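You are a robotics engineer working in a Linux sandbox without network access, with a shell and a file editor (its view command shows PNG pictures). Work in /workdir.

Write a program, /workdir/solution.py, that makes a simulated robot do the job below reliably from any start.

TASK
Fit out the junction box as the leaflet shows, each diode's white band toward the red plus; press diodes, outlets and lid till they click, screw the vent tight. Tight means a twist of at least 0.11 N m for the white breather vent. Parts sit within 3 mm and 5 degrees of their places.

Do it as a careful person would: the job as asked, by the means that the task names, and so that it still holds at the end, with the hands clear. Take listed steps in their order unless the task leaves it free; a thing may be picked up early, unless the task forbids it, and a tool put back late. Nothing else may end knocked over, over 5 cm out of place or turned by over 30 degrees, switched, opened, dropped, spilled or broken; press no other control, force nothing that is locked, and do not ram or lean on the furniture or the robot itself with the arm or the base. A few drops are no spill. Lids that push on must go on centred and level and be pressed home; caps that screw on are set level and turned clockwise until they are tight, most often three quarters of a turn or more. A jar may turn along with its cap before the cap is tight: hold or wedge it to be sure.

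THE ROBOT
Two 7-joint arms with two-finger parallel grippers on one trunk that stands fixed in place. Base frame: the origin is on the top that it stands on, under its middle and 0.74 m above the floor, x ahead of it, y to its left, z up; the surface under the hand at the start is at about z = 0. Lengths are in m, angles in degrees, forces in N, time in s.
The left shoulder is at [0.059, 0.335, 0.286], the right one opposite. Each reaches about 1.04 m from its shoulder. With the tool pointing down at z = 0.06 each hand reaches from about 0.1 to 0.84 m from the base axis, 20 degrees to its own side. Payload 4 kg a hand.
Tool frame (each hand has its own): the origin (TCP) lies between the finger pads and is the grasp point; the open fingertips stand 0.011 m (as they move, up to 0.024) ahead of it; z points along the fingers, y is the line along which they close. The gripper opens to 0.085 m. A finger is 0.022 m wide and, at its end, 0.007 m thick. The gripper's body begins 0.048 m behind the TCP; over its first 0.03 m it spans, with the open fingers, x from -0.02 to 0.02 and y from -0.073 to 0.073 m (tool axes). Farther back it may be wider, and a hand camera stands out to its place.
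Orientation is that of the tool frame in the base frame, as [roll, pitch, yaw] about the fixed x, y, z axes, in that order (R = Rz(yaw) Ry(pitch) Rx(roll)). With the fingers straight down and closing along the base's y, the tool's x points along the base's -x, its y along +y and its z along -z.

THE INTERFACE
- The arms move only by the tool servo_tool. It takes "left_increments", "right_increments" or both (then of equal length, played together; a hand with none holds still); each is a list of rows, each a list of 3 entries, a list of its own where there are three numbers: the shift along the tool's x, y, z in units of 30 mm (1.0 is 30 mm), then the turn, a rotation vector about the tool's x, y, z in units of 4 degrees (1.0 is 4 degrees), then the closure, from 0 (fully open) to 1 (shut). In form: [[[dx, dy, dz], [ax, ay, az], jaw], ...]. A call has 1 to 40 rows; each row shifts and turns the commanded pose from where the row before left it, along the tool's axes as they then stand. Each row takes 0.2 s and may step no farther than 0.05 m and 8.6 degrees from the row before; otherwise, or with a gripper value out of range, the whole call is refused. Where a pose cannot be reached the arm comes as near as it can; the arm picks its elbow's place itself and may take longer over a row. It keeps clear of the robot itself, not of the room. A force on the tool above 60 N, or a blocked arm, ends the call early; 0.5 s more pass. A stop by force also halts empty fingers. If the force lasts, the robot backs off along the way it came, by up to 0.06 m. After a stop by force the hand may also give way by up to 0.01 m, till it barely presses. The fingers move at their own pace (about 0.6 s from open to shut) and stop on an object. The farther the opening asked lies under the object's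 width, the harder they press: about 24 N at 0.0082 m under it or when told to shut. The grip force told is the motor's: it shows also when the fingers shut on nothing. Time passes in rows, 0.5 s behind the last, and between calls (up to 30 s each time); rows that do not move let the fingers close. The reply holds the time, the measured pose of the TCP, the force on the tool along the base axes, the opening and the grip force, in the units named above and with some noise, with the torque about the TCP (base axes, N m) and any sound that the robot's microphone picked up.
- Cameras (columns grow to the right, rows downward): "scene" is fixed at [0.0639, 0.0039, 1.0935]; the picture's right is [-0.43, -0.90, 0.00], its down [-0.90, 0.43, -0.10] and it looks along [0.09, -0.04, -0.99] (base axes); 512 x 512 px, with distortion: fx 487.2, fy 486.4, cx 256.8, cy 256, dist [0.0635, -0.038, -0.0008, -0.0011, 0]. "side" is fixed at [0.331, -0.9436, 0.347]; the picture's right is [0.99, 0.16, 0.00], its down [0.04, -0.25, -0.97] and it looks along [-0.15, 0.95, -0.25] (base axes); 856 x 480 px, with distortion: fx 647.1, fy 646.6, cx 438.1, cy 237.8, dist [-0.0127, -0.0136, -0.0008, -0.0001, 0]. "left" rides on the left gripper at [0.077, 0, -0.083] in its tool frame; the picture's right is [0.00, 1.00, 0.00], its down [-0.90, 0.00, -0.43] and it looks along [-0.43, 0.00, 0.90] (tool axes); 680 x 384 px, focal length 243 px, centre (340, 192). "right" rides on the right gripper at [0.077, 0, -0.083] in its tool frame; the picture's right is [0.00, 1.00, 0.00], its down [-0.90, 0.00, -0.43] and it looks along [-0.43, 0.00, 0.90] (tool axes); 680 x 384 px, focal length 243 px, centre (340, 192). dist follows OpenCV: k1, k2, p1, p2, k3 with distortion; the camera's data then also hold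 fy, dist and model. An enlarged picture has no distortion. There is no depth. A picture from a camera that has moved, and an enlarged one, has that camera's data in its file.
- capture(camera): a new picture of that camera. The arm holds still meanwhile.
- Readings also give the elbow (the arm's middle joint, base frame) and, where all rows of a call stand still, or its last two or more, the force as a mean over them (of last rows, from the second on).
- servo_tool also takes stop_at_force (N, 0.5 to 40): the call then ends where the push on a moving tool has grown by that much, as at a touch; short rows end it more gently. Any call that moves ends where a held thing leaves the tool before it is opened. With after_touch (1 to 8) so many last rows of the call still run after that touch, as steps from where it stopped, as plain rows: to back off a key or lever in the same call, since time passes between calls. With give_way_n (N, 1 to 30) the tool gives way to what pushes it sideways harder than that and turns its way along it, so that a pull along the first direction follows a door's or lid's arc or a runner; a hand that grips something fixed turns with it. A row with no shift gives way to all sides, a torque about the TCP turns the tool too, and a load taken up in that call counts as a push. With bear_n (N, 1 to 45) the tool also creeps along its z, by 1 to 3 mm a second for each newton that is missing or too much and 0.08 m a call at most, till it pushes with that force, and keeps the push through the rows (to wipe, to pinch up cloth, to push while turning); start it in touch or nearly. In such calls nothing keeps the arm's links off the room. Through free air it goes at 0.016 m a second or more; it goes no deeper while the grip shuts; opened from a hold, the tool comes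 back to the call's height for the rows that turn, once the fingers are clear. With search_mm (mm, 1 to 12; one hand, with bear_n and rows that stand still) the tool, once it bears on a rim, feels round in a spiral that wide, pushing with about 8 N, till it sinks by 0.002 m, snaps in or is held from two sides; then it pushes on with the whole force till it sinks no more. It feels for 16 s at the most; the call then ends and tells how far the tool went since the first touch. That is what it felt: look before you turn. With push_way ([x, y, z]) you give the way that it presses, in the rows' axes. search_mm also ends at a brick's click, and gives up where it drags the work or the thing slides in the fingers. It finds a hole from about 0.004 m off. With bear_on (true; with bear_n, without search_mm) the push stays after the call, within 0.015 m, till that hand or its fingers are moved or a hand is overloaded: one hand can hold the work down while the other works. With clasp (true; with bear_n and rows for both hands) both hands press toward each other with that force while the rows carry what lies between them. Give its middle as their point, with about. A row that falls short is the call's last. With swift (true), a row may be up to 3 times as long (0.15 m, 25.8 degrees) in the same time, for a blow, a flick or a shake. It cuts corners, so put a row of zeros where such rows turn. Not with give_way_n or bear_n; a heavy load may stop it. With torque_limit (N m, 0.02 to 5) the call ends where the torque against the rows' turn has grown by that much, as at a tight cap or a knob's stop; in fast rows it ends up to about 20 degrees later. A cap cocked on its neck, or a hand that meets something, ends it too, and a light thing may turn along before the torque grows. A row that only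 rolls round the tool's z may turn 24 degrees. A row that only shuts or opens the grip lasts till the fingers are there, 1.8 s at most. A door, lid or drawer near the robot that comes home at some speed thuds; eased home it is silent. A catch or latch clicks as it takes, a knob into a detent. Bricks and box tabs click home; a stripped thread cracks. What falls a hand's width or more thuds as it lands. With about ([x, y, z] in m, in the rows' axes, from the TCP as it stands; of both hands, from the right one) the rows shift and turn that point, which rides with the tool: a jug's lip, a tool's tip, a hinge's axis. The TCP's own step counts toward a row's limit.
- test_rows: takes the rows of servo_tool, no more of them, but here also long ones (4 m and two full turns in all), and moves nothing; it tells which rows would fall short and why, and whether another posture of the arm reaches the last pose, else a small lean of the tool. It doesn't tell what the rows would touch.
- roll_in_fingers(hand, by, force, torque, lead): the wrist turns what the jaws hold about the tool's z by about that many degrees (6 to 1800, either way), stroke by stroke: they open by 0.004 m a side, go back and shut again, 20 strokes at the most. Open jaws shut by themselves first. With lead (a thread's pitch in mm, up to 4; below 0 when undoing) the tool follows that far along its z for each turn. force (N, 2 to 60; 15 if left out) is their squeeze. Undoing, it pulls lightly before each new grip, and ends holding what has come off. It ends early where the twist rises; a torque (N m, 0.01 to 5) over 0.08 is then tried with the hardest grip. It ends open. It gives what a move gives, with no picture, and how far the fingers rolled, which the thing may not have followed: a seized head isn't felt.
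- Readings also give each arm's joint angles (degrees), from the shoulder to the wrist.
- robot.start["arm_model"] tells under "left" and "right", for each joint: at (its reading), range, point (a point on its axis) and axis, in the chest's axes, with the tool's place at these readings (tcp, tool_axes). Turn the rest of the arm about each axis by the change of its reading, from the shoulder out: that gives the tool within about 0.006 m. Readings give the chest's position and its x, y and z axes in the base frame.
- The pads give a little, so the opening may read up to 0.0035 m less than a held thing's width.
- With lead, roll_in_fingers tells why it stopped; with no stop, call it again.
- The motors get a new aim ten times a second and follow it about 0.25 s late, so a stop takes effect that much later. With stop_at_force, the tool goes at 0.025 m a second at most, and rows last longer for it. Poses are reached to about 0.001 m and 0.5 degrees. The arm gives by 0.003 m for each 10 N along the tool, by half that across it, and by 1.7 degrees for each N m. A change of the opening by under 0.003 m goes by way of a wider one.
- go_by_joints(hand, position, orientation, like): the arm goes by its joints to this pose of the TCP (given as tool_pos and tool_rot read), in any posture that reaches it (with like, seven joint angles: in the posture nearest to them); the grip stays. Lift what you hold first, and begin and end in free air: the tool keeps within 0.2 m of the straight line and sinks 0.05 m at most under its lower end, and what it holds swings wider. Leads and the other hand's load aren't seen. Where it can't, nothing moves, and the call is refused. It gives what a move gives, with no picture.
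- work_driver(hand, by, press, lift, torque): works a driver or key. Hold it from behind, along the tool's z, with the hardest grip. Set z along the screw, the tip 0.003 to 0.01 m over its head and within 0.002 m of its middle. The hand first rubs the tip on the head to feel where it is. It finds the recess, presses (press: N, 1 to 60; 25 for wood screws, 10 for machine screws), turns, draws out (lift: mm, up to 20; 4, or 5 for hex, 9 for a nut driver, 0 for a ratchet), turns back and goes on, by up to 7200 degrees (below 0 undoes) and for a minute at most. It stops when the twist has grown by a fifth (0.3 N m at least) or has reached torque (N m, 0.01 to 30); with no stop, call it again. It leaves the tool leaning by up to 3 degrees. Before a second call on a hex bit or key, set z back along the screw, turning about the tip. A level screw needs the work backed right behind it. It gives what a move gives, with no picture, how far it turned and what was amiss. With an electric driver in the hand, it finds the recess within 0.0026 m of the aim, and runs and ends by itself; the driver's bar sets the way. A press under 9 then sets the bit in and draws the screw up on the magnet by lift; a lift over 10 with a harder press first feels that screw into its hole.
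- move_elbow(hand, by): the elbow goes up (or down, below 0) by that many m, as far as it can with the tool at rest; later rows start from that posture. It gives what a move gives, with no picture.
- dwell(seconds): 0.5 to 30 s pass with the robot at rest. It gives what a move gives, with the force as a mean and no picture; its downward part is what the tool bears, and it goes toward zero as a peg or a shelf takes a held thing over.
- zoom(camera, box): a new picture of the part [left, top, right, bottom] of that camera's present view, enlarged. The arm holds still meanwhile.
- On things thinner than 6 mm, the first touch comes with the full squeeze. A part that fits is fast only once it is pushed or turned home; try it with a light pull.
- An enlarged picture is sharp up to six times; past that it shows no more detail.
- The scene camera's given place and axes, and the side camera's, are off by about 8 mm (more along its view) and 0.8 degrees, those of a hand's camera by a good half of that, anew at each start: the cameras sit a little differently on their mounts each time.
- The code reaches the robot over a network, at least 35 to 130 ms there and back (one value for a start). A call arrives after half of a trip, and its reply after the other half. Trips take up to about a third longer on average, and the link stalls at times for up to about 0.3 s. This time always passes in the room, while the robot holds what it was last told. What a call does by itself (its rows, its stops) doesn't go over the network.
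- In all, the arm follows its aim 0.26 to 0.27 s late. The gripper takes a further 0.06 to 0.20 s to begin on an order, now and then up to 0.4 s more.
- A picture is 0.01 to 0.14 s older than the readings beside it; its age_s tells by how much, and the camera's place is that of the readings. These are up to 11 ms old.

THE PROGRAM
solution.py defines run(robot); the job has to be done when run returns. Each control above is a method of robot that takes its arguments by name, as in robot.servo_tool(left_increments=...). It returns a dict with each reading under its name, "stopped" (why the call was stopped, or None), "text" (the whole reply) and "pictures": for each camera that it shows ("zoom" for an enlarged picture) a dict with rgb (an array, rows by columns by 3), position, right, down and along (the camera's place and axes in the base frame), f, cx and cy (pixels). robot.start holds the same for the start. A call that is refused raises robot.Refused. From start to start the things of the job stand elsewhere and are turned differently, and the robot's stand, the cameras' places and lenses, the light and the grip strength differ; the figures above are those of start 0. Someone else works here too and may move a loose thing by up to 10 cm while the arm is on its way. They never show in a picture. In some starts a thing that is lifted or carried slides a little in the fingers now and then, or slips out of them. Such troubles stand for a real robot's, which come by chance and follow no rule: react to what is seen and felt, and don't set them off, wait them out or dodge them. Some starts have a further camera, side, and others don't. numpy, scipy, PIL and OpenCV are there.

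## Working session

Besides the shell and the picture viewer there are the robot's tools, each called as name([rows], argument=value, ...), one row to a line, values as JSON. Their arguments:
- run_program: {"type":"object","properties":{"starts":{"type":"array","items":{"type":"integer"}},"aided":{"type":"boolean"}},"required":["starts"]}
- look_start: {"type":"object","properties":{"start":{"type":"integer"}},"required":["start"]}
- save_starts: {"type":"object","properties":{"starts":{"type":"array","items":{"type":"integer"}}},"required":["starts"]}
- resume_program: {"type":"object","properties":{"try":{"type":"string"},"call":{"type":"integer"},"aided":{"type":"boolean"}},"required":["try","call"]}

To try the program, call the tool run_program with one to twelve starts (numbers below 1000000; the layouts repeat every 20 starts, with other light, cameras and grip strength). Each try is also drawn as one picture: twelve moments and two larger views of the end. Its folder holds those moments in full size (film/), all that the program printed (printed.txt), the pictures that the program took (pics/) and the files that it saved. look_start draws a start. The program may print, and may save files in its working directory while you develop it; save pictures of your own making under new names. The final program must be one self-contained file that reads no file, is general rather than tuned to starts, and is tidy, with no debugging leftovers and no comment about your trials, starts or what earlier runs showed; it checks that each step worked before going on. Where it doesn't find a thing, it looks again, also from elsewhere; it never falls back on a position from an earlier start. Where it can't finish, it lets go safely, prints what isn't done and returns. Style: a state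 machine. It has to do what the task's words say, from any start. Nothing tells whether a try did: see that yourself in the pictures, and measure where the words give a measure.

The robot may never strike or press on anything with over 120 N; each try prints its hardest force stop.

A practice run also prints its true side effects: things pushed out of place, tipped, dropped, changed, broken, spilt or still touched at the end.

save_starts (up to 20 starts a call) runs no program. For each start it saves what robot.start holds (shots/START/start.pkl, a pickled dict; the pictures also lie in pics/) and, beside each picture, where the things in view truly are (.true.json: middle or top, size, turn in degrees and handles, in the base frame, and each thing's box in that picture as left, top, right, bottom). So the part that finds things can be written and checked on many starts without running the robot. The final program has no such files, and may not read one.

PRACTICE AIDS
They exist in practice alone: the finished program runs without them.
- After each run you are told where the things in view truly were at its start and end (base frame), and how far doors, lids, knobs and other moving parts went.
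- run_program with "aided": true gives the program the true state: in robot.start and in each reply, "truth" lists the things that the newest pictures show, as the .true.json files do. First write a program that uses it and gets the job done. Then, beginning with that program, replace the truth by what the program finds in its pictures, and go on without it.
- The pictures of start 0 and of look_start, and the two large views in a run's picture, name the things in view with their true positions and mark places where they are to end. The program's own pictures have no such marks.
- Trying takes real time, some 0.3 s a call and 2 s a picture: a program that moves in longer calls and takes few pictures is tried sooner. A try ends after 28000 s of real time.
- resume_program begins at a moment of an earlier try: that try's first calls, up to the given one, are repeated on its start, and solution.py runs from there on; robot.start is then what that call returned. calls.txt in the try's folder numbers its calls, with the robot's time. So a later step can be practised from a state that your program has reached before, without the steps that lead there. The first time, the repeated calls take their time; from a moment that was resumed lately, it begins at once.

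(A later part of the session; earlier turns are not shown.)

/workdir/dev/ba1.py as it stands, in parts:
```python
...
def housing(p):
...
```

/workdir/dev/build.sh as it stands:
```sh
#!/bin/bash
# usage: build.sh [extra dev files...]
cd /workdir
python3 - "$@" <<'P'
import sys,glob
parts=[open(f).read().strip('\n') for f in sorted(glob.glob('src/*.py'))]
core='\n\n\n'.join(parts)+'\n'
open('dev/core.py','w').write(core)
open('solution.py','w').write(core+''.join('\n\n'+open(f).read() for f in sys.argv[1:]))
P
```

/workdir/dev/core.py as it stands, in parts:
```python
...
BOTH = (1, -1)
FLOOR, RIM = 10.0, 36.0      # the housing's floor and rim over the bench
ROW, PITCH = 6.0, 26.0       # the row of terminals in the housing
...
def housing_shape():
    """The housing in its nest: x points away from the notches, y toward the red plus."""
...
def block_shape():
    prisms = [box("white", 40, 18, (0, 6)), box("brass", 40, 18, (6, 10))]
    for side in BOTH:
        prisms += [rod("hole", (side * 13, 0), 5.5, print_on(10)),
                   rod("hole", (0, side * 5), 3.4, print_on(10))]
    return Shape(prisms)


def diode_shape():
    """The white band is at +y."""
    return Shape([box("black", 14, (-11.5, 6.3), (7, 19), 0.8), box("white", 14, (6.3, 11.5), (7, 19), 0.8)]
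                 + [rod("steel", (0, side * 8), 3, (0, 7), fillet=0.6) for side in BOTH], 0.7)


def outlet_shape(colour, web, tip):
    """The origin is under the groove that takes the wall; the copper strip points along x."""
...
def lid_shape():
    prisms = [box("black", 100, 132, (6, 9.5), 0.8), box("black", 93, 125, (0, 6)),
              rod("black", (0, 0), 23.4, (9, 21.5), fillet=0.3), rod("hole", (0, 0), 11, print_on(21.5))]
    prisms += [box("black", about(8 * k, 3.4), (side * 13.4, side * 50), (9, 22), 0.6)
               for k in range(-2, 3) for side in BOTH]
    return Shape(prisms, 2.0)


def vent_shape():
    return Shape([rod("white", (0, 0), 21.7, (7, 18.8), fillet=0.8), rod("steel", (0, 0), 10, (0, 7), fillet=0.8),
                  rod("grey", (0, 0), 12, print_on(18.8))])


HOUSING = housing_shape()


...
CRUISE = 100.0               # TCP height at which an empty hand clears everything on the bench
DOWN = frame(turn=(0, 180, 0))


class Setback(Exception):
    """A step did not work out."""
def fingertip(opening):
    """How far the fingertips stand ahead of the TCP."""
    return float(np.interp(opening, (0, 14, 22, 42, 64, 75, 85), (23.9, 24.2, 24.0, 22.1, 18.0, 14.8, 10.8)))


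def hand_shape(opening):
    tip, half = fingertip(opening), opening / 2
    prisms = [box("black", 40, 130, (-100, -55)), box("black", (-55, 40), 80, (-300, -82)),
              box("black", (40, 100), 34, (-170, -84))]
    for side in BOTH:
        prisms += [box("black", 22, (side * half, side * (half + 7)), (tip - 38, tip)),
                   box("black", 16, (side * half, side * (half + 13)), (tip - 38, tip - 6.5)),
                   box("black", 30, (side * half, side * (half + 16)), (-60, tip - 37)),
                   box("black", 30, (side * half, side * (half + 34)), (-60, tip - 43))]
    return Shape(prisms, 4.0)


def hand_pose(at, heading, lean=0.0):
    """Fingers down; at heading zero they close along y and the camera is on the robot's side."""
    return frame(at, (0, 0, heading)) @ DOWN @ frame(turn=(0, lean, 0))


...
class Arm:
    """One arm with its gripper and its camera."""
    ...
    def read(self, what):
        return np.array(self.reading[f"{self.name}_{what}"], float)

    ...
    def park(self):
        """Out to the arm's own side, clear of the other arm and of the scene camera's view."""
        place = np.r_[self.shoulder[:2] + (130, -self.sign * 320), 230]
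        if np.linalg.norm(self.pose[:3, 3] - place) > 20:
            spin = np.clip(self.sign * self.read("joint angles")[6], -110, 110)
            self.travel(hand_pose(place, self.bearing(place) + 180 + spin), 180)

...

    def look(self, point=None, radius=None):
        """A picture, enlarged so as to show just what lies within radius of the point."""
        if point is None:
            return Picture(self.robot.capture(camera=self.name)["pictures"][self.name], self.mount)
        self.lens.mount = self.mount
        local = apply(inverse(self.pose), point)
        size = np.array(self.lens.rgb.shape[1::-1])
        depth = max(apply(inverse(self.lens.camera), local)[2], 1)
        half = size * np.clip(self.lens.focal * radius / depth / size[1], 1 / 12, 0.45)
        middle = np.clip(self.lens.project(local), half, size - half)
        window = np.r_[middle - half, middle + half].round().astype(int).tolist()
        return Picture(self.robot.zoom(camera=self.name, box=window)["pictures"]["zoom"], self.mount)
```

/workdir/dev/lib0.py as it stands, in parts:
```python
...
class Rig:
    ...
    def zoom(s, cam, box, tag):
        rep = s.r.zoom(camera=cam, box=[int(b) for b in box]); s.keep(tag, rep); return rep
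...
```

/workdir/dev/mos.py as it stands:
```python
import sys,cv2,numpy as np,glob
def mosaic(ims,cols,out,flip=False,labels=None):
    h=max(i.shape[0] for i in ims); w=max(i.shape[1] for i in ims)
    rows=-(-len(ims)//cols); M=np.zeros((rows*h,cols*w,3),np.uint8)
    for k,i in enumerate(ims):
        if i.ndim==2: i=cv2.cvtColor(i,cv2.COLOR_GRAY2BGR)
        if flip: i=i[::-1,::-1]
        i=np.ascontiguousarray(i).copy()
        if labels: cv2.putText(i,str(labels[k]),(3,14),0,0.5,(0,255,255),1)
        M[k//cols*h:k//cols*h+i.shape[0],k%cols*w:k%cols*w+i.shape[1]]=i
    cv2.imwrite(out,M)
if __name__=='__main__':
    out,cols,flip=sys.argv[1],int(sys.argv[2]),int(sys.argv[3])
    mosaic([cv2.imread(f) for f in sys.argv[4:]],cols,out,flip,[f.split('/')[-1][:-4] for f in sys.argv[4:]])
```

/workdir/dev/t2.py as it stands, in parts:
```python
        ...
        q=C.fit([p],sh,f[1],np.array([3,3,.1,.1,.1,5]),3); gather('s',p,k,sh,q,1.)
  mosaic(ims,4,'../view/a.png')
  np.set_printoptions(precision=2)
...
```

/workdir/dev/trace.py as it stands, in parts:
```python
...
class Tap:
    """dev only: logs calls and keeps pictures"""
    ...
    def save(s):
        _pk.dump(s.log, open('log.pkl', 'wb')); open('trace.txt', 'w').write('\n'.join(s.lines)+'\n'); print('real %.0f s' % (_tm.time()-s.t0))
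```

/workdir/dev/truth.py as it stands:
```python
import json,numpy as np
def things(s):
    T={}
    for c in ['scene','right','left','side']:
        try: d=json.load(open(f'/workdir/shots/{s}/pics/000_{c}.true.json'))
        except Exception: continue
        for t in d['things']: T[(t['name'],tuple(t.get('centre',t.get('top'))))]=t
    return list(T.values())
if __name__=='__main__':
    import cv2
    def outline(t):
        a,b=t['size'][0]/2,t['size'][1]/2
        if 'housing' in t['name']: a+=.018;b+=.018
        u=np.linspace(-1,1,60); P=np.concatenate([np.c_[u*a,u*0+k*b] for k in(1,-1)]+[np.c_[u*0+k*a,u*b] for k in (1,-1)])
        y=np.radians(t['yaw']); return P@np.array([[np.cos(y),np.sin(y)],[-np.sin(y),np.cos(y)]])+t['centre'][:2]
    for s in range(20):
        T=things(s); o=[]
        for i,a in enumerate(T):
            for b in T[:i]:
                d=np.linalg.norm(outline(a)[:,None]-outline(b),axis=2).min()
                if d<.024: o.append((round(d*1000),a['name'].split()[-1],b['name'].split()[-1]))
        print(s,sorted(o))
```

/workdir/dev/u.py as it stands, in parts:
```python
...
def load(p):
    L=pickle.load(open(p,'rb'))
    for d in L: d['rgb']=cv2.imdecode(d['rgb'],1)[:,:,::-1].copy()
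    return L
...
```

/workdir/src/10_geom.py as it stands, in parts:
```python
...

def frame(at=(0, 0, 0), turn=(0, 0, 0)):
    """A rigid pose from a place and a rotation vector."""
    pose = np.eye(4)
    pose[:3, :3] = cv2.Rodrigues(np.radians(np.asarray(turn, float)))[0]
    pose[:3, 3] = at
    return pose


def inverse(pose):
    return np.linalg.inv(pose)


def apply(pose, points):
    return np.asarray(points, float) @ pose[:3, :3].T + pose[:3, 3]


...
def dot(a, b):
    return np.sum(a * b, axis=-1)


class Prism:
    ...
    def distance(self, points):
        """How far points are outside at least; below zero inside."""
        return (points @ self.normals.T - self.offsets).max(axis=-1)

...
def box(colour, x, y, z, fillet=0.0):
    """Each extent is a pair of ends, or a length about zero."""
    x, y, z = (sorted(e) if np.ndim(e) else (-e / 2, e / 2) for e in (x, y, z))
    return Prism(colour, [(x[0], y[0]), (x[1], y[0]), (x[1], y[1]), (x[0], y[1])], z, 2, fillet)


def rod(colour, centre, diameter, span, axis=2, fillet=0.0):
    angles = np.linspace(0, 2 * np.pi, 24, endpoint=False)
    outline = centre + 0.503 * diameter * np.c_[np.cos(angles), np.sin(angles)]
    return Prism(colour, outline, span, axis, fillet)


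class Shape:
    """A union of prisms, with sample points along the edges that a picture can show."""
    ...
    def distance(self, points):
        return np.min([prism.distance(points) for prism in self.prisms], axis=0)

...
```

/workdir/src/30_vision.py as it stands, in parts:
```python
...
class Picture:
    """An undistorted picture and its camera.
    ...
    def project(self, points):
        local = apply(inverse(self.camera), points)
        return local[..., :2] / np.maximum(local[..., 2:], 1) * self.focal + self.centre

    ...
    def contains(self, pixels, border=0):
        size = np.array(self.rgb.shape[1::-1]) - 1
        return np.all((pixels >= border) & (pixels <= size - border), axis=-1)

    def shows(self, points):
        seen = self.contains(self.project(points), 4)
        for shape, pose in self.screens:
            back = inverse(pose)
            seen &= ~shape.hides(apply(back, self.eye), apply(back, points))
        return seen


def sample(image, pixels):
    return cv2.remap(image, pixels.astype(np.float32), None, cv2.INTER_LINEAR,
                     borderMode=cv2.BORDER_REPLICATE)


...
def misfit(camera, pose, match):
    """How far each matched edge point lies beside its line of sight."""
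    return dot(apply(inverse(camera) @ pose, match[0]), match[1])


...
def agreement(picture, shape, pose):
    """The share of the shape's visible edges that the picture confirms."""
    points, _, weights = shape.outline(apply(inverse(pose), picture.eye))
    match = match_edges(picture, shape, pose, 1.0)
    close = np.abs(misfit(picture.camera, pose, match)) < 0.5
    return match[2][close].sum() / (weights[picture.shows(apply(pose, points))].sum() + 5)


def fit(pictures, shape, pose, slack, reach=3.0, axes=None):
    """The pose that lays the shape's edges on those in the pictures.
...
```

View /workdir/view/a.png

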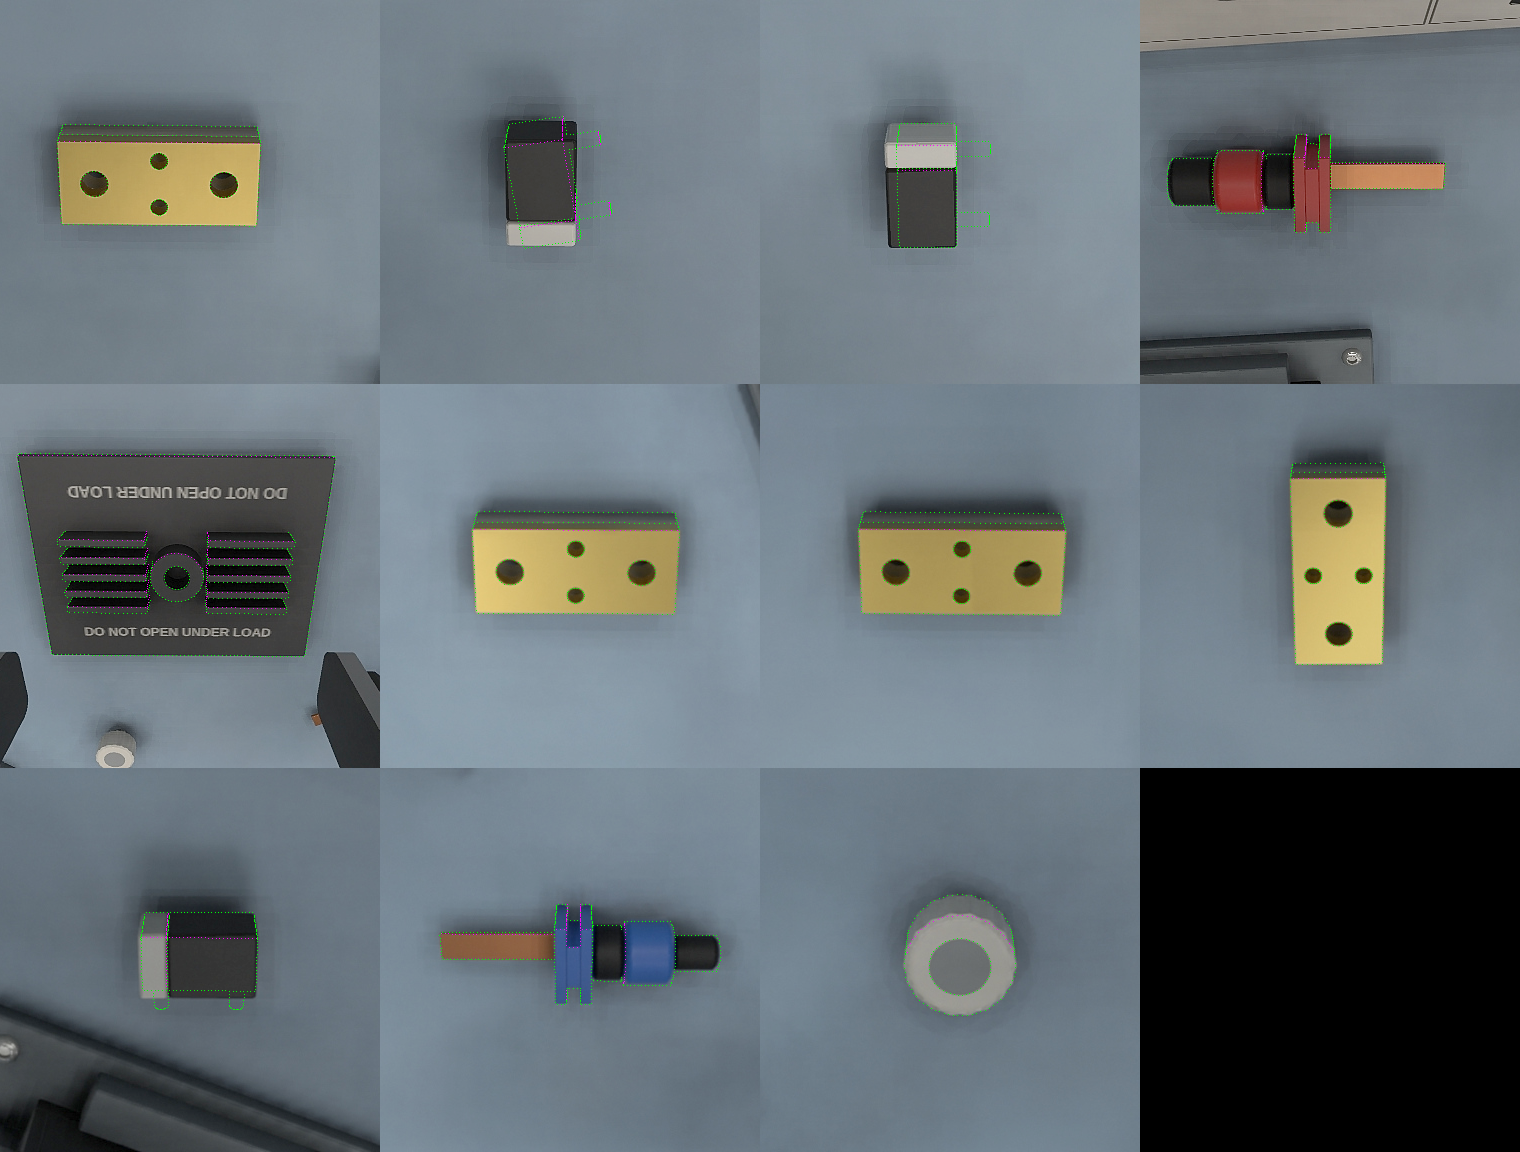

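```bash
cd /workdir/dev && cat > t3.py <<'P'
from truth import *
import cv2
from mos import mosaic
ims=[]
for s in range(20):
    im=np.full((250,380,3),255,np.uint8)
    px=lambda P:np.c_[190-P[:,1]*400,240-P[:,0]*400]
    for t in things(s):
        a,b=t['size'][0]/2,t['size'][1]/2
        if 'housing' in t['name']: a+=.018;b+=.016
        y=np.radians(t['yaw']); P=np.array([[a,b],[-a,b],[-a,-b],[a,-b]])@np.array([[np.cos(y),np.sin(y)],[-np.sin(y),np.cos(y)]])+t['centre'][:2]
        n=t['name']; c=(0,160,200) if 'block' in n else (0,0,0) if 'bypass' in n else (0,0,255) if 'red' in n else (255,0,0) if 'blue' in n else (255,0,255) if 'vent' in n else (90,90,90) if 'lid' in n else (190,210,190)
        cv2.fillConvexPoly(im,(px(P)*8).astype(np.int32),c,cv2.LINE_AA,3)
    for y in (-.335,0,.335): cv2.circle(im,tuple(px(np.array([[.06*(y!=0),y]]))[0].astype(int)),20,(150,150,150))
    cv2.rectangle(im,(0,0),(379,249),(0,0,0)); cv2.putText(im,str(s),(350,20),0,.5,(0,0,0)); ims.append(im)
mosaic(ims,4,'../view/a.png')
P
python3 t3.py
```

```text
(no output)
```

View /workdir/view/a.png

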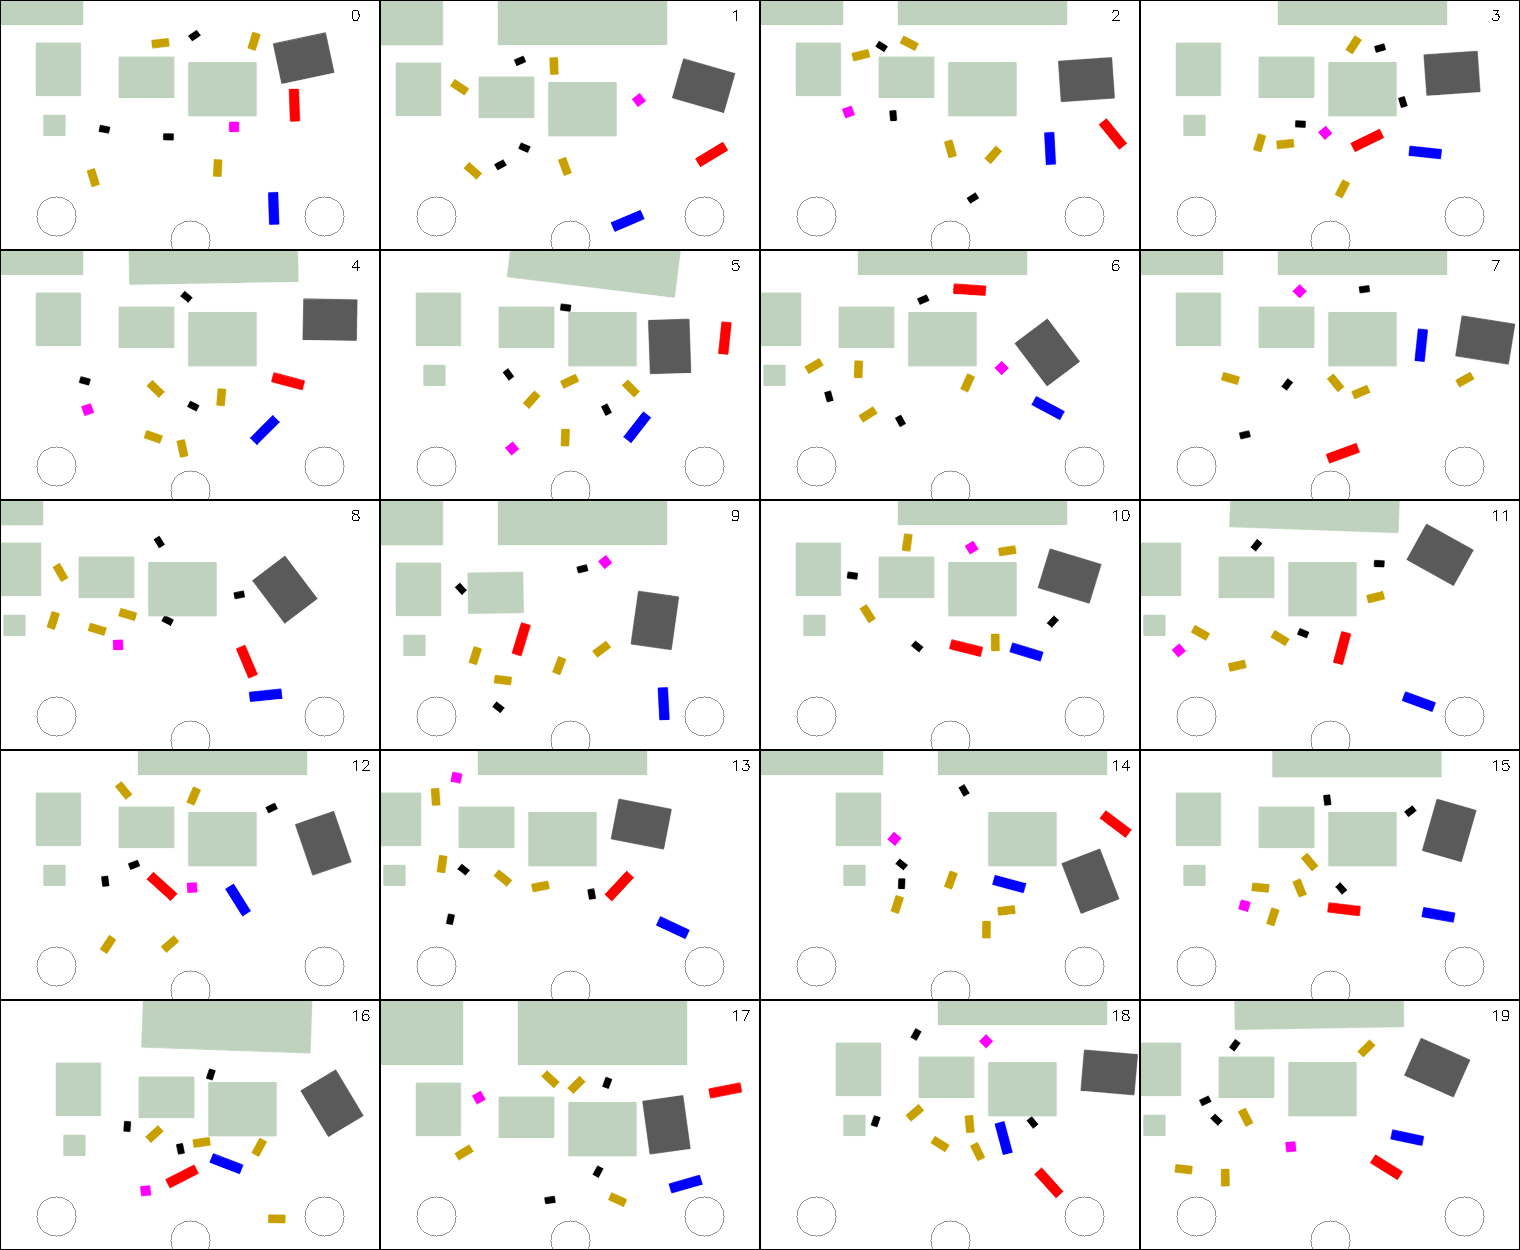

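```bash
cd /workdir && python3 - <<'P'
s=open('src/20_parts.py').read()
s=s.replace('box("white", 40, 18, (0, 6))','box("ivory", 40, 18, (0, 6))')
s=s.replace('''HOUSING = housing_shape()
''','''@dataclass
class Span:
    """A line through a part along which the fingers can close on it."""
    centre: tuple
    axis: np.ndarray
    width: float
    fits_in: bool = False    # whether the fingers have room at the part's seat


@dataclass
class Kind:
    """A sort of thing. Its origin is at its bottom when it is upright."""
    name: str
    shape: Shape
    period: float            # the turn about z after which it is the same again
    ups: list                # which of its axes may point up when it lies on the bench
    spans: list = field(default_factory=list)
    shelf: float = 0.0       # the fingertips stay this far over its bottom
    entry: float = 0.0       # how far over its seat it first touches
    push: float = 0.0        # the force that makes it click; zero if it does not

    def __post_init__(self):
        low, high = self.shape.corners.min(axis=0), self.shape.corners.max(axis=0)
        self.middle, self.top = (low + high) / 2, high[2]
        self.radius = np.linalg.norm(self.shape.corners - self.middle, axis=1).max()

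    def resting(self, up):
        """Its pose on the bench, with that axis up and its middle over the origin."""
        pose = frame(turn=Rotation.align_vectors([Z], [up])[0].as_rotvec(degrees=True))
        return frame((*-apply(pose, self.middle)[:2], -(self.shape.corners @ up).min())) @ pose


def outlet(colour, web, tip):
    nut = (-20.3, 0, 10)
    return Kind(f"{colour} outlet", outlet_shape(colour, web, tip), 360, [Z, Y, -Y, -Z],
                [Span(nut, Y, 17.8, True), Span(nut, Z, 17.8), Span((-1, 0, 6), X, 78)], 3, 20, 25)


HOUSING = Kind("housing", housing_shape(), 360, [Z])
BLOCK = Kind("terminal block", block_shape(), 180, [Z, Y, X, -Z],
             [Span((0, 0, 5), X, 40, True), Span((0, 0, 5), Y, 18), Span((0, 0, 5), Z, 10)], 2, 6.5)
DIODE = Kind("diode", diode_shape(), 360, [Z, X, -X, Y, -Y, -Z],
             [Span((0, 0, 13), X, 14, True), Span((0, 0, 13), Y, 23), Span((0, 0, 9.5), Z, 19)], 9, 7, 25)
RED_OUTLET, BLUE_OUTLET = outlet("red", 16, 13.3), outlet("blue", 12, 10)
LID = Kind("lid", lid_shape(), 180, [Z], [Span((0, 0, 15), X, 23.4, True)], 11.5, 6, 40)
VENT = Kind("vent", vent_shape(), 15, [Z, X, -Z],
            [Span((0, 0, 13), frame(turn=a * Z)[:3, 0], 21.7, True) for a in range(0, 180, 30)], 9, 7)

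# The leaflet's steps in their order: each part and its seat in the housing.
STEPS = ([(BLOCK, (ROW, k * PITCH, FLOOR)) for k in (1.5, 0.5, -0.5, -1.5)]
         + [(DIODE, (ROW, k * PITCH, FLOOR + 3)) for k in (1, 0, -1)]
         + [(RED_OUTLET, (-48.5, 39, 16)), (BLUE_OUTLET, (-48.5, -39, 16)),
            (LID, (0, 0, RIM - 6)), (VENT, (0, 0, 44.5))])
''')
open('src/20_parts.py','w').write(s)

g=open('src/10_geom.py').read()
g=g.replace('''
def frame(at''','''
X, Y, Z = np.eye(3)


def frame(at''',1)
open('src/10_geom.py','w').write(g)

a=open('src/40_arm.py').read()
i=a.index('def hand_shape'); j=a.index('def hand_pose')
a=a[:i]+'''def fingers(opening):
    tip, half = fingertip(opening), opening / 2
    links = ((22, 7, (tip - 38, tip)), (16, 13, (tip - 38, tip - 6.5)), (30, 16, (-60, tip - 37)),
             (30, 34, (-60, tip - 43)))
    return [box("black", width, (side * half, side * (half + thickness)), span)
            for width, thickness, span in links for side in BOTH]


'''+a[j:]
a=a.replace('''DOWN = frame(turn=(0, 180, 0))
''','''DOWN = frame(turn=(0, 180, 0))
HAND_BODY = [box("black", 40, 130, (-100, -55)), box("black", (-55, 40), 80, (-300, -82)),
             box("black", (40, 100), 34, (-170, -84))]
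''')
a=a.replace('''        if point is None:
            return Picture(self.robot.capture(camera=self.name)["pictures"][self.name], self.mount)
''','').replace('def look(self, point=None, radius=None):','def look(self, point, radius, screens=()):')
a=a.replace('''        return Picture(self.robot.zoom(camera=self.name, box=window)["pictures"]["zoom"], self.mount)''','''        return Picture(self.robot.zoom(camera=self.name, box=window)["pictures"]["zoom"], self.mount,
                       [(Shape(fingers(self.opening), 50), self.pose), *screens])''')
open('src/40_arm.py','w').write(a)
P
cat > src/35_find.py <<'P'
# ---------------------------------------------------------------- finding things

# Ranges of lightness, warmth and greenness, as logarithms relative to the bench's own colour.
COLOURS = {"bench": ((-0.8, 0.4), (-0.05, 0.06), (-0.025, 0.025)),
           "black": ((-3.0, -0.65), (0.08, 0.35), (-0.06, 0.04)),
           "hole": ((-3.0, -0.8), (0.0, 2.0), (-0.1, 0.5)),
           "nest": ((-0.9, -0.2), (0.1, 0.22), (-0.03, 0.03)),
           "grey": ((-0.4, 0.08), (0.16, 0.28), (-0.03, 0.03)),
           "white": ((-0.1, 1.0), (0.22, 0.42), (-0.03, 0.03)),
           "ivory": ((-0.9, 1.0), (0.18, 0.45), (-0.03, 0.05)),
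           "brass": ((-0.8, 0.8), (0.6, 1.3), (0.13, 0.28)),
           "copper": ((-0.8, 0.5), (0.8, 1.35), (-0.08, 0.06)),
           "red": ((-2.0, 0.1), (0.8, 1.9), (-0.8, -0.25)),
           "blue": ((-1.8, 0.0), (-1.3, -0.3), (-0.18, 0.0))}
COLOUR_MARGIN = np.array([0.25, 0.06, 0.04])
ON_BENCH = np.array([3, 3, 0.2, 1, 1, 6])


def shades(rgb):
    red, green, blue = np.moveaxis(np.log(rgb + 8), -1, 0)
    return np.stack([(red + green + blue) / 3, red - blue, green - (red + blue) / 2], axis=-1)


def bench_shade(picture):
    """The commonest pale blue in the picture."""
    pixels = shades(cv2.blur(picture.rgb, (5, 5))[::5, ::5]).reshape(-1, 3)
    bluish = pixels[(pixels[:, 0] > 4.1) & (pixels[:, 1] < -0.14) & (pixels[:, 1] > -0.6)]
    return np.median(bluish if len(bluish) > 100 else pixels, axis=0)


class Patch:
    """A square of a picture, laid flat at the height of its centre, as maps of how well each colour fits."""

    def __init__(self, picture, centre, radius, cell):
        self.picture, self.centre, self.cell = picture, np.asarray(centre, float), cell
        self.half = round(radius / cell)
        steps = cell * np.arange(-self.half, self.half + 1)
        self.points = self.centre + np.stack(np.meshgrid(steps, steps, 0), axis=-1)[:, :, 0]
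        pixels = picture.project(self.points)
        self.seen = picture.contains(pixels)
        blur = 0.3 * cell * picture.focal / np.linalg.norm(self.centre - picture.eye)
        tints = shades(sample(cv2.GaussianBlur(picture.rgb, (0, 0), blur), pixels)) - bench_shade(picture)
        self.maps = {}
        for colour, ranges in COLOURS.items():
            excess = (tints - np.clip(tints, *np.transpose(ranges))) / COLOUR_MARGIN
            self.maps[colour] = (np.exp(-np.minimum(dot(excess, excess), 20)) * self.seen).astype(np.float32)

    def paint(self, shape, pose, half):
        """Masks of the colours that the shape shows, half cells to each side of the centre."""
        eye, canvas = self.picture.eye, np.full((2 * half + 1,) * 2, -1, np.int32)
        corners = [apply(pose, prism.corners) for prism in shape.prisms]
        order = sorted(range(len(corners)), key=lambda i: (round(corners[i][:, 2].max(), 2),
                                                           -np.linalg.norm(corners[i].mean(axis=0) - eye)))
        for i in order:
            flat = eye + (corners[i] - eye) * (self.centre[2] - eye[2]) / (corners[i][:, 2:] - eye[2])
            cells = np.round(8 * ((flat - self.centre)[:, :2] / self.cell + half)).astype(np.int32)
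            cv2.fillConvexPoly(canvas, cv2.convexHull(cells), i, shift=3)
        names = np.array([prism.colour for prism in shape.prisms] + ["bench"])
        return {str(colour): (names == colour)[canvas] for colour in np.unique(names)}

    def likeness(self, shape, pose, half):
        """For each cell, how well the shape and the bench around it fit when shifted there from the centre."""
        total, weight = 0.0, 0.0
        for colour, mask in self.paint(shape, pose, half).items():
            depth = cv2.distanceTransform(mask.astype(np.uint8), cv2.DIST_L2, 3)
            kernel = np.clip(depth - 0.8, 0, 1) * (colour != "bench" or depth * self.cell < 5)
            if colour in COLOURS and kernel.any():
                share = cv2.filter2D(self.maps[colour], -1, kernel / kernel.sum(), borderType=cv2.BORDER_CONSTANT)
                say = min(1.0, kernel.sum() * self.cell ** 2 / 40)
                total, weight = total + say * np.sqrt(np.abs(share)), weight + say
        return (total / weight) ** 2


def spot(picture, kind, up, centre, radius, cell):
    """Where, by its colours, the thing may lie within radius of the centre: (likeness, pose), the best first."""
    patch = Patch(picture, (centre[0], centre[1], 12), radius + kind.radius + 10, cell)
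    period = kind.period if abs(up[2]) else 360
    poses = [frame((centre[0], centre[1], 0), heading * Z) @ kind.resting(up)
             for heading in np.linspace(0, period, int(period * kind.radius / cell / 160) + 1, endpoint=False)]
    best, which = np.zeros(patch.seen.shape), np.zeros(patch.seen.shape, int)
    for index, pose in enumerate(poses):
        likeness = patch.likeness(kind.shape, pose, round((kind.radius + 10) / cell))
        which[likeness > best] = index
        best = np.maximum(best, likeness)
    shifts = patch.points - patch.centre
    peaks = (best == ndimage.maximum_filter(best, round(2 * kind.radius / cell))) & (best > 0.45)
    peaks &= np.abs(shifts).max(axis=-1) <= radius
    return ranked((best[i], frame(shifts[i]) @ poses[which[i]]) for i in zip(*np.nonzero(peaks)))


def ranked(sightings):
    return sorted(sightings, key=lambda sighting: -sighting[0])


def locate(pictures, kind, centre, radius, cell):
    """Spots the thing in the first picture and fits its edges in all: (merit, pose), the best first."""
    sightings = []
    for up in kind.ups:
        for likeness, pose in spot(pictures[0], kind, up, centre, radius, cell)[:4]:
            pose = fit(pictures, kind.shape, pose, ON_BENCH, 1.5 + 1.5 * cell)
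            sightings.append((likeness * np.mean([agreement(p, kind.shape, pose) for p in pictures]), pose))
    return ranked(sightings)
P
python3 - <<'P'
s=open('/workdir/src/30_vision.py').read()
s=s.replace('''    close = np.abs(misfit(picture.camera, pose, match)) < 0.5
''','''    pixel = np.linalg.norm(pose[:3, 3] - picture.eye) / picture.focal
    close = np.abs(misfit(picture.camera, pose, match)) < 0.35 + 0.5 * pixel
''')
open('/workdir/src/30_vision.py','w').write(s)
P
cat >> dev/u.py <<'P'
def toolpose(d):
    import core as C
    r=d['read']; h=d['cam']
    return C.frame(1000*np.array(r[h+'_tool_pos']),C.Rotation.from_euler('xyz',r[h+'_tool_rot'],degrees=True).as_rotvec(degrees=True))
def pic(d,mount=None):
    import core as C
    if mount is None: mount=d.get('mount',np.eye(4))
    if d['cam']=='scene': return C.Picture(d,mount)
    return C.Picture(d,mount,[(C.Shape(C.fingers(1000*d['read'][d['cam']+'_gripper_width']),50),toolpose(d))])
P
cat > dev/t1.py <<'P'
from u import *
import core as C, time
from core import frame, apply, inverse
K={'housing':C.HOUSING,'block':C.BLOCK,'bypass':C.DIODE,'red':C.RED_OUTLET,'blue':C.BLUE_OUTLET,'lid':C.LID,'vent':C.VENT}
if __name__=='__main__':
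  for s in (21,26,29):
    L=load(f'../runs/010_start{s}/log.pkl'); T=L[0]['all']
    tiles=[(x,y) for x in (150,450) for y in (-350,0,350)]
    for k,kind in K.items():
        t0=time.time(); F=[]
        for d,c in zip(L[1:7],tiles): F+=C.locate([pic(d)],kind,c,175,3 if k in('housing','lid') else 1.5)
        F.sort(key=lambda f:-f[0]); G=[]
        for f in F:
            if all(np.linalg.norm(apply(f[1],kind.middle)-apply(g[1],kind.middle))>20 for g in G): G.append(f)
        X=np.array([t['centre'][:2] for t in T if k in t['name']])*1000
        print(s,k,'%.1fs'%(time.time()-t0),[(round(float(f[0]),2),round(np.linalg.norm(X-f[1][:2,3],axis=1).min()),round(f[1][2,2])) for f in G[:len(X)+3]])
P
dev/build.sh && cd dev && OMP_NUM_THREADS=1 python3 t1.py
```

```text
21 housing 5.4s [(0.48, 6, 1), (0.06, 326, 1)]
21 block 9.1s [(0.75, 6, 1), (0.72, 7, 1), (0.63, 5, 1), (0.61, 8, 1), (0.39, 144, -1), (0.34, 219, -1), (0.33, 57, -1)]
21 bypass 18.0s [(0.87, 6, 1), (0.85, 6, 1), (0.72, 8, 1), (0.4, 316, 0), (0.28, 238, 0), (0.28, 429, 0)]
21 red 21.1s [(0.77, 4, 1), (0.39, 264, 1)]
21 blue 21.8s [(0.83, 4, 1), (0.4, 272, 1)]
21 lid 1.8s [(0.81, 6, 1), (0.18, 476, 1), (0.17, 273, 1), (0.11, 200, 1)]
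21 vent 4.3s [(0.7, 5, 1), (0.34, 393, 0), (0.3, 379, -1), (0.27, 292, 0)]
26 housing 7.2s [(0.46, 8, 1), (0.07, 246, 1)]
26 block 11.2s [(0.74, 8, 1), (0.66, 3, 1), (0.56, 4, 1), (0.49, 4, 1), (0.41, 276, -1), (0.41, 105, -1), (0.38, 150, -1)]
26 bypass 17.1s [(0.87, 4, 1), (0.71, 2, 1), (0.69, 8, 1), (0.37, 250, 0), (0.29, 139, 0), (0.28, 137, 0)]
26 red 22.7s [(0.77, 10, 1), (0.3, 355, 1)]
26 blue 22.6s [(0.63, 11, 1), (0.41, 349, 1)]
26 lid 1.8s [(0.51, 12, 1), (0.23, 300, 1), (0.13, 42, 1), (0.09, 458, 1)]
26 vent 4.0s [(0.75, 9, 1), (0.26, 558, -1), (0.25, 442, -1), (0.25, 272, 0)]
29 housing 7.1s [(0.71, 9, 1), (0.1, 221, 1)]
29 block 12.3s [(0.74, 7, 1), (0.63, 7, 1), (0.59, 8, 1), (0.59, 7, 1), (0.52, 94, -1), (0.4, 170, -1), (0.37, 215, -1)]
29 bypass 18.9s [(0.79, 10, 1), (0.72, 15, 0), (0.54, 5, -1), (0.36, 70, 0), (0.3, 184, -1), (0.28, 209, 0)]
29 red 20.7s [(0.77, 9, 1), (0.3, 396, -1), (0.13, 419, 1)]
29 blue 21.7s [(0.75, 8, 1), (0.39, 382, 1), (0.12, 52, 1)]
29 lid 1.8s [(0.85, 9, 1), (0.24, 211, 1), (0.17, 395, 1), (0.15, 145, 1)]
29 vent 4.1s [(0.69, 10, 1), (0.43, 273, 0), (0.25, 395, 0), (0.25, 228, 0)]
```

```bash
cd /workdir && python3 - <<'P'
s=open('src/35_find.py').read()
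a=s.index('def bench_shade'); b=s.index('class Patch')
s=s[:a]+'''def square(centre, half, cell):
    """A level grid of points, half cells to each side of the centre."""
    steps = cell * np.arange(-half, half + 1)
    return centre + np.stack(np.meshgrid(steps, steps, 0), axis=-1)[:, :, 0]


def bench_shade(picture, centre):
    """The prevailing pale blue around the centre."""
    pixels = picture.project(square(centre, 40, 4))
    tints = shades(sample(picture.rgb, pixels))[picture.contains(pixels)]
    bluish = tints[(tints[:, 0] > 4.1) & (tints[:, 1] < -0.14) & (tints[:, 1] > -0.6)]
    return np.median(bluish, axis=0) if len(bluish) else np.zeros(3)


'''+s[b:]
s=s.replace('''        steps = cell * np.arange(-self.half, self.half + 1)
        self.points = self.centre + np.stack(np.meshgrid(steps, steps, 0), axis=-1)[:, :, 0]
''','''        self.points = square(self.centre, self.half, cell)
''').replace('''        tints = shades(sample(cv2.GaussianBlur(picture.rgb, (0, 0), blur), pixels)) - bench_shade(picture)
''','''        tints = shades(sample(cv2.GaussianBlur(picture.rgb, (0, 0), blur), pixels)) - bench_shade(picture, self.centre)
''')
a=s.index('        total, weight = 0.0, 0.0'); 
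s=s[:a]+'''        shares, says = {}, []
        for colour, mask in self.paint(shape, pose, half).items():
            depth = cv2.distanceTransform(mask.astype(np.uint8), cv2.DIST_L2, 3)
            kernel = np.clip(depth - 0.8, 0, 1) * (colour != "bench" or depth < 5)
            if colour in COLOURS and kernel.any():
                shares[colour] = np.abs(cv2.filter2D(self.maps[colour], -1, kernel / kernel.sum()))
                says.append(min(1.0, kernel.sum() * self.cell ** 2 / 40))
        mean = np.average(np.sqrt(list(shares.values())), axis=0, weights=says) ** 2
        return mean * np.minimum(1, 0.4 + shares["bench"])


def ranked(sightings):
    return sorted(sightings, key=lambda sighting: -sighting[0])


def spot(patch, kind, up, radius):
    """Where, by its colours, the thing may lie within radius of the centre: (likeness, pose), the best first."""
    period, size = kind.period if up[2] else 360, kind.radius / patch.cell
    poses = [frame(patch.centre * (1, 1, 0), heading * Z) @ kind.resting(up)
             for heading in np.linspace(0, period, int(period * size / 160) + 1, endpoint=False)]
    likeness = np.array([patch.likeness(kind.shape, pose, round(1.2 * size) + 6) for pose in poses])
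    best, which, shifts = likeness.max(axis=0), likeness.argmax(axis=0), patch.points - patch.centre
    peaks = (best == ndimage.maximum_filter(best, round(2 * size))) & (best > 0.45)
    peaks &= np.abs(shifts).max(axis=-1) <= radius
    return ranked((best[i], frame(shifts[i]) @ poses[which[i]]) for i in zip(*np.nonzero(peaks)))


def locate(pictures, kind, ups, centre, radius):
    """Spots the thing in the first picture and fits its edges in all: (merit, pose), the best first."""
    cell = min(3.0, max(kind.radius / 18, radius / 110))
    patch = Patch(pictures[0], (centre[0], centre[1], 12), radius + kind.radius + 10, cell)
    sightings = []
    for up in ups:
        for likeness, pose in spot(patch, kind, up, radius)[:5]:
            pose = fit(pictures, kind.shape, pose, ON_BENCH, 1.5 + 1.5 * cell)
            sightings.append((likeness * np.mean([agreement(p, kind.shape, pose) for p in pictures]), pose))
    return ranked(sightings)
'''
open('src/35_find.py','w').write(s)
P
cat > src/50_bench.py <<'P'
# ---------------------------------------------------------------- the bench and what stands on it

DISTRICTS = [(x, y) for y in (0, -350, 350) for x in (125, 465)]
DISTRICT_RADIUS = 180
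MAST = [rod("grey", (0, 0), 110, (0, 50)), rod("grey", (0, 0), 90, (0, 900)), box("grey", (0, 75), 70, (75, 115))]


def overview(robot, mount):
    """The scene camera's whole view, pieced together from enlarged pictures."""
    whole = dict(robot.start["pictures"]["scene"])
    size = np.array(np.shape(whole["rgb"])[1::-1])
    whole.update({key: 3 * whole[key] for key in ("f", "cx", "cy")}, rgb=np.zeros((*3 * size[::-1], 3), np.uint8))
    for corner in itertools.product((0, 0.325, 0.65), repeat=2):
        window = np.r_[size * corner, size * corner + 0.35 * size].round().astype(int).tolist()
        tile = robot.zoom(camera="scene", box=window)["pictures"]["zoom"]
        scale = whole["f"] / tile["f"]
        shift = [whole[key] - 0.5 - scale * (tile[key] - 0.5) for key in ("cx", "cy")]
        cv2.warpAffine(np.asarray(tile["rgb"], np.uint8), np.c_[scale * np.eye(2), shift], (3 * size).tolist(),
                       whole["rgb"], borderMode=cv2.BORDER_TRANSPARENT)
    return Picture(whole, mount)


def comb(picture, kind, ups):
    """Sightings of the thing all over the bench, one to a place, the best first."""
    distinct = []
    for merit, pose in ranked(s for centre in DISTRICTS for s in locate([picture], kind, ups, centre, DISTRICT_RADIUS)):
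        if merit > 0.25 and all(np.linalg.norm(apply(pose - other, kind.middle)) > 20 for other in distinct):
            distinct.append(pose)
    return distinct


class Chart:
    """A quantity over the cells of a patch."""

    def __init__(self, patch, values):
        self.patch, self.values = patch, values

    def at(self, points):
        cells = (points - self.patch.centre) / self.patch.cell + self.patch.half
        return ndimage.map_coordinates(self.values, [cells[..., 1], cells[..., 0]], order=1, mode="nearest")


def gaps(patch, free):
    """A chart of how far it is to the nearest cell that is not free; below zero within those."""
    return Chart(patch, patch.cell * (ndimage.distance_transform_edt(free) - ndimage.distance_transform_edt(~free)))


class Bench:
    """Where the bench is bare, and where big things such as the leaflets rise from it."""

    def __init__(self, picture, housing):
        patch = Patch(picture, housing[:3, 3], 700, 3)
        bare = patch.maps["bench"] > 0.3
        regions = ndimage.label(ndimage.binary_opening(bare))[0]
        self.gaps = gaps(patch, (regions > 0) & (np.bincount(regions.ravel())[regions] > 800))
        big = ndimage.distance_transform_edt(self.gaps.values > -90) * patch.cell < 92
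        self.heights = Chart(patch, -1.5 * self.gaps.values * big * (patch.points[..., 0] > housing[0, 3]))


class Obstacles:
    """Tells how much room points have among known solids, big things and what a close look shows."""

    def __init__(self, bench, solids, clutter):
        self.bench, self.solids, self.clutter = bench, solids, clutter

    def room(self, points):
        heights = self.bench.heights.at(points)
        rooms = [np.where(heights > 1, 0.55 * (points[:, 2] - heights), 4 * points[:, 2])]
        rooms += [shape.distance(apply(inverse(pose), points)) for shape, pose in self.solids]
        if self.clutter:
            rooms.append(np.maximum(self.clutter.at(points), (points[:, 2] - 20) / 4))
        return min(room.min() for room in rooms)


def clutter_around(pictures, centre, known):
    """Gaps to whatever covers the bench near the centre, other than the known shapes."""
    free = False
    for picture in pictures:
        patch = Patch(picture, (centre[0], centre[1], 4), 70, 0.7)
        covered = np.any([~patch.paint(shape, pose, patch.half)["bench"] for shape, pose in known], axis=0)
        free = free | (patch.maps["bench"] > 0.1) | ndimage.binary_dilation(covered, iterations=3)
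    return gaps(patch, ~ndimage.binary_opening(~free, iterations=3))
P
cat > dev/e3.py <<'P'
def run(robot):
    robot = Tap(robot)
    try:
        T = {(t['name'], tuple(t['centre'])): t for t in robot.start['truth'] if 'centre' in t}
        arms = [Arm(robot, n) for n in ('right', 'left')]
        for a in arms: a.park()
        robot.capture(camera='scene'); T.update({(t['name'], tuple(t['centre'])): t for t in robot.truth if 'centre' in t})
        p = overview(robot, np.eye(4))
        _pk.dump((dict(rgb=p.rgb.astype(np.uint8), position=p.given[:3, 3]/1000, right=p.given[:3, 0], down=p.given[:3, 1], along=p.given[:3, 2], f=p.focal, cx=p.centre[0]+.5, cy=p.centre[1]+.5), list(T.values())), open('over.pkl', 'wb'))
        robot.log = []
    finally:
        robot.save()
P
dev/build.sh dev/trace.py dev/e3.py
```

```text
(no output)
```

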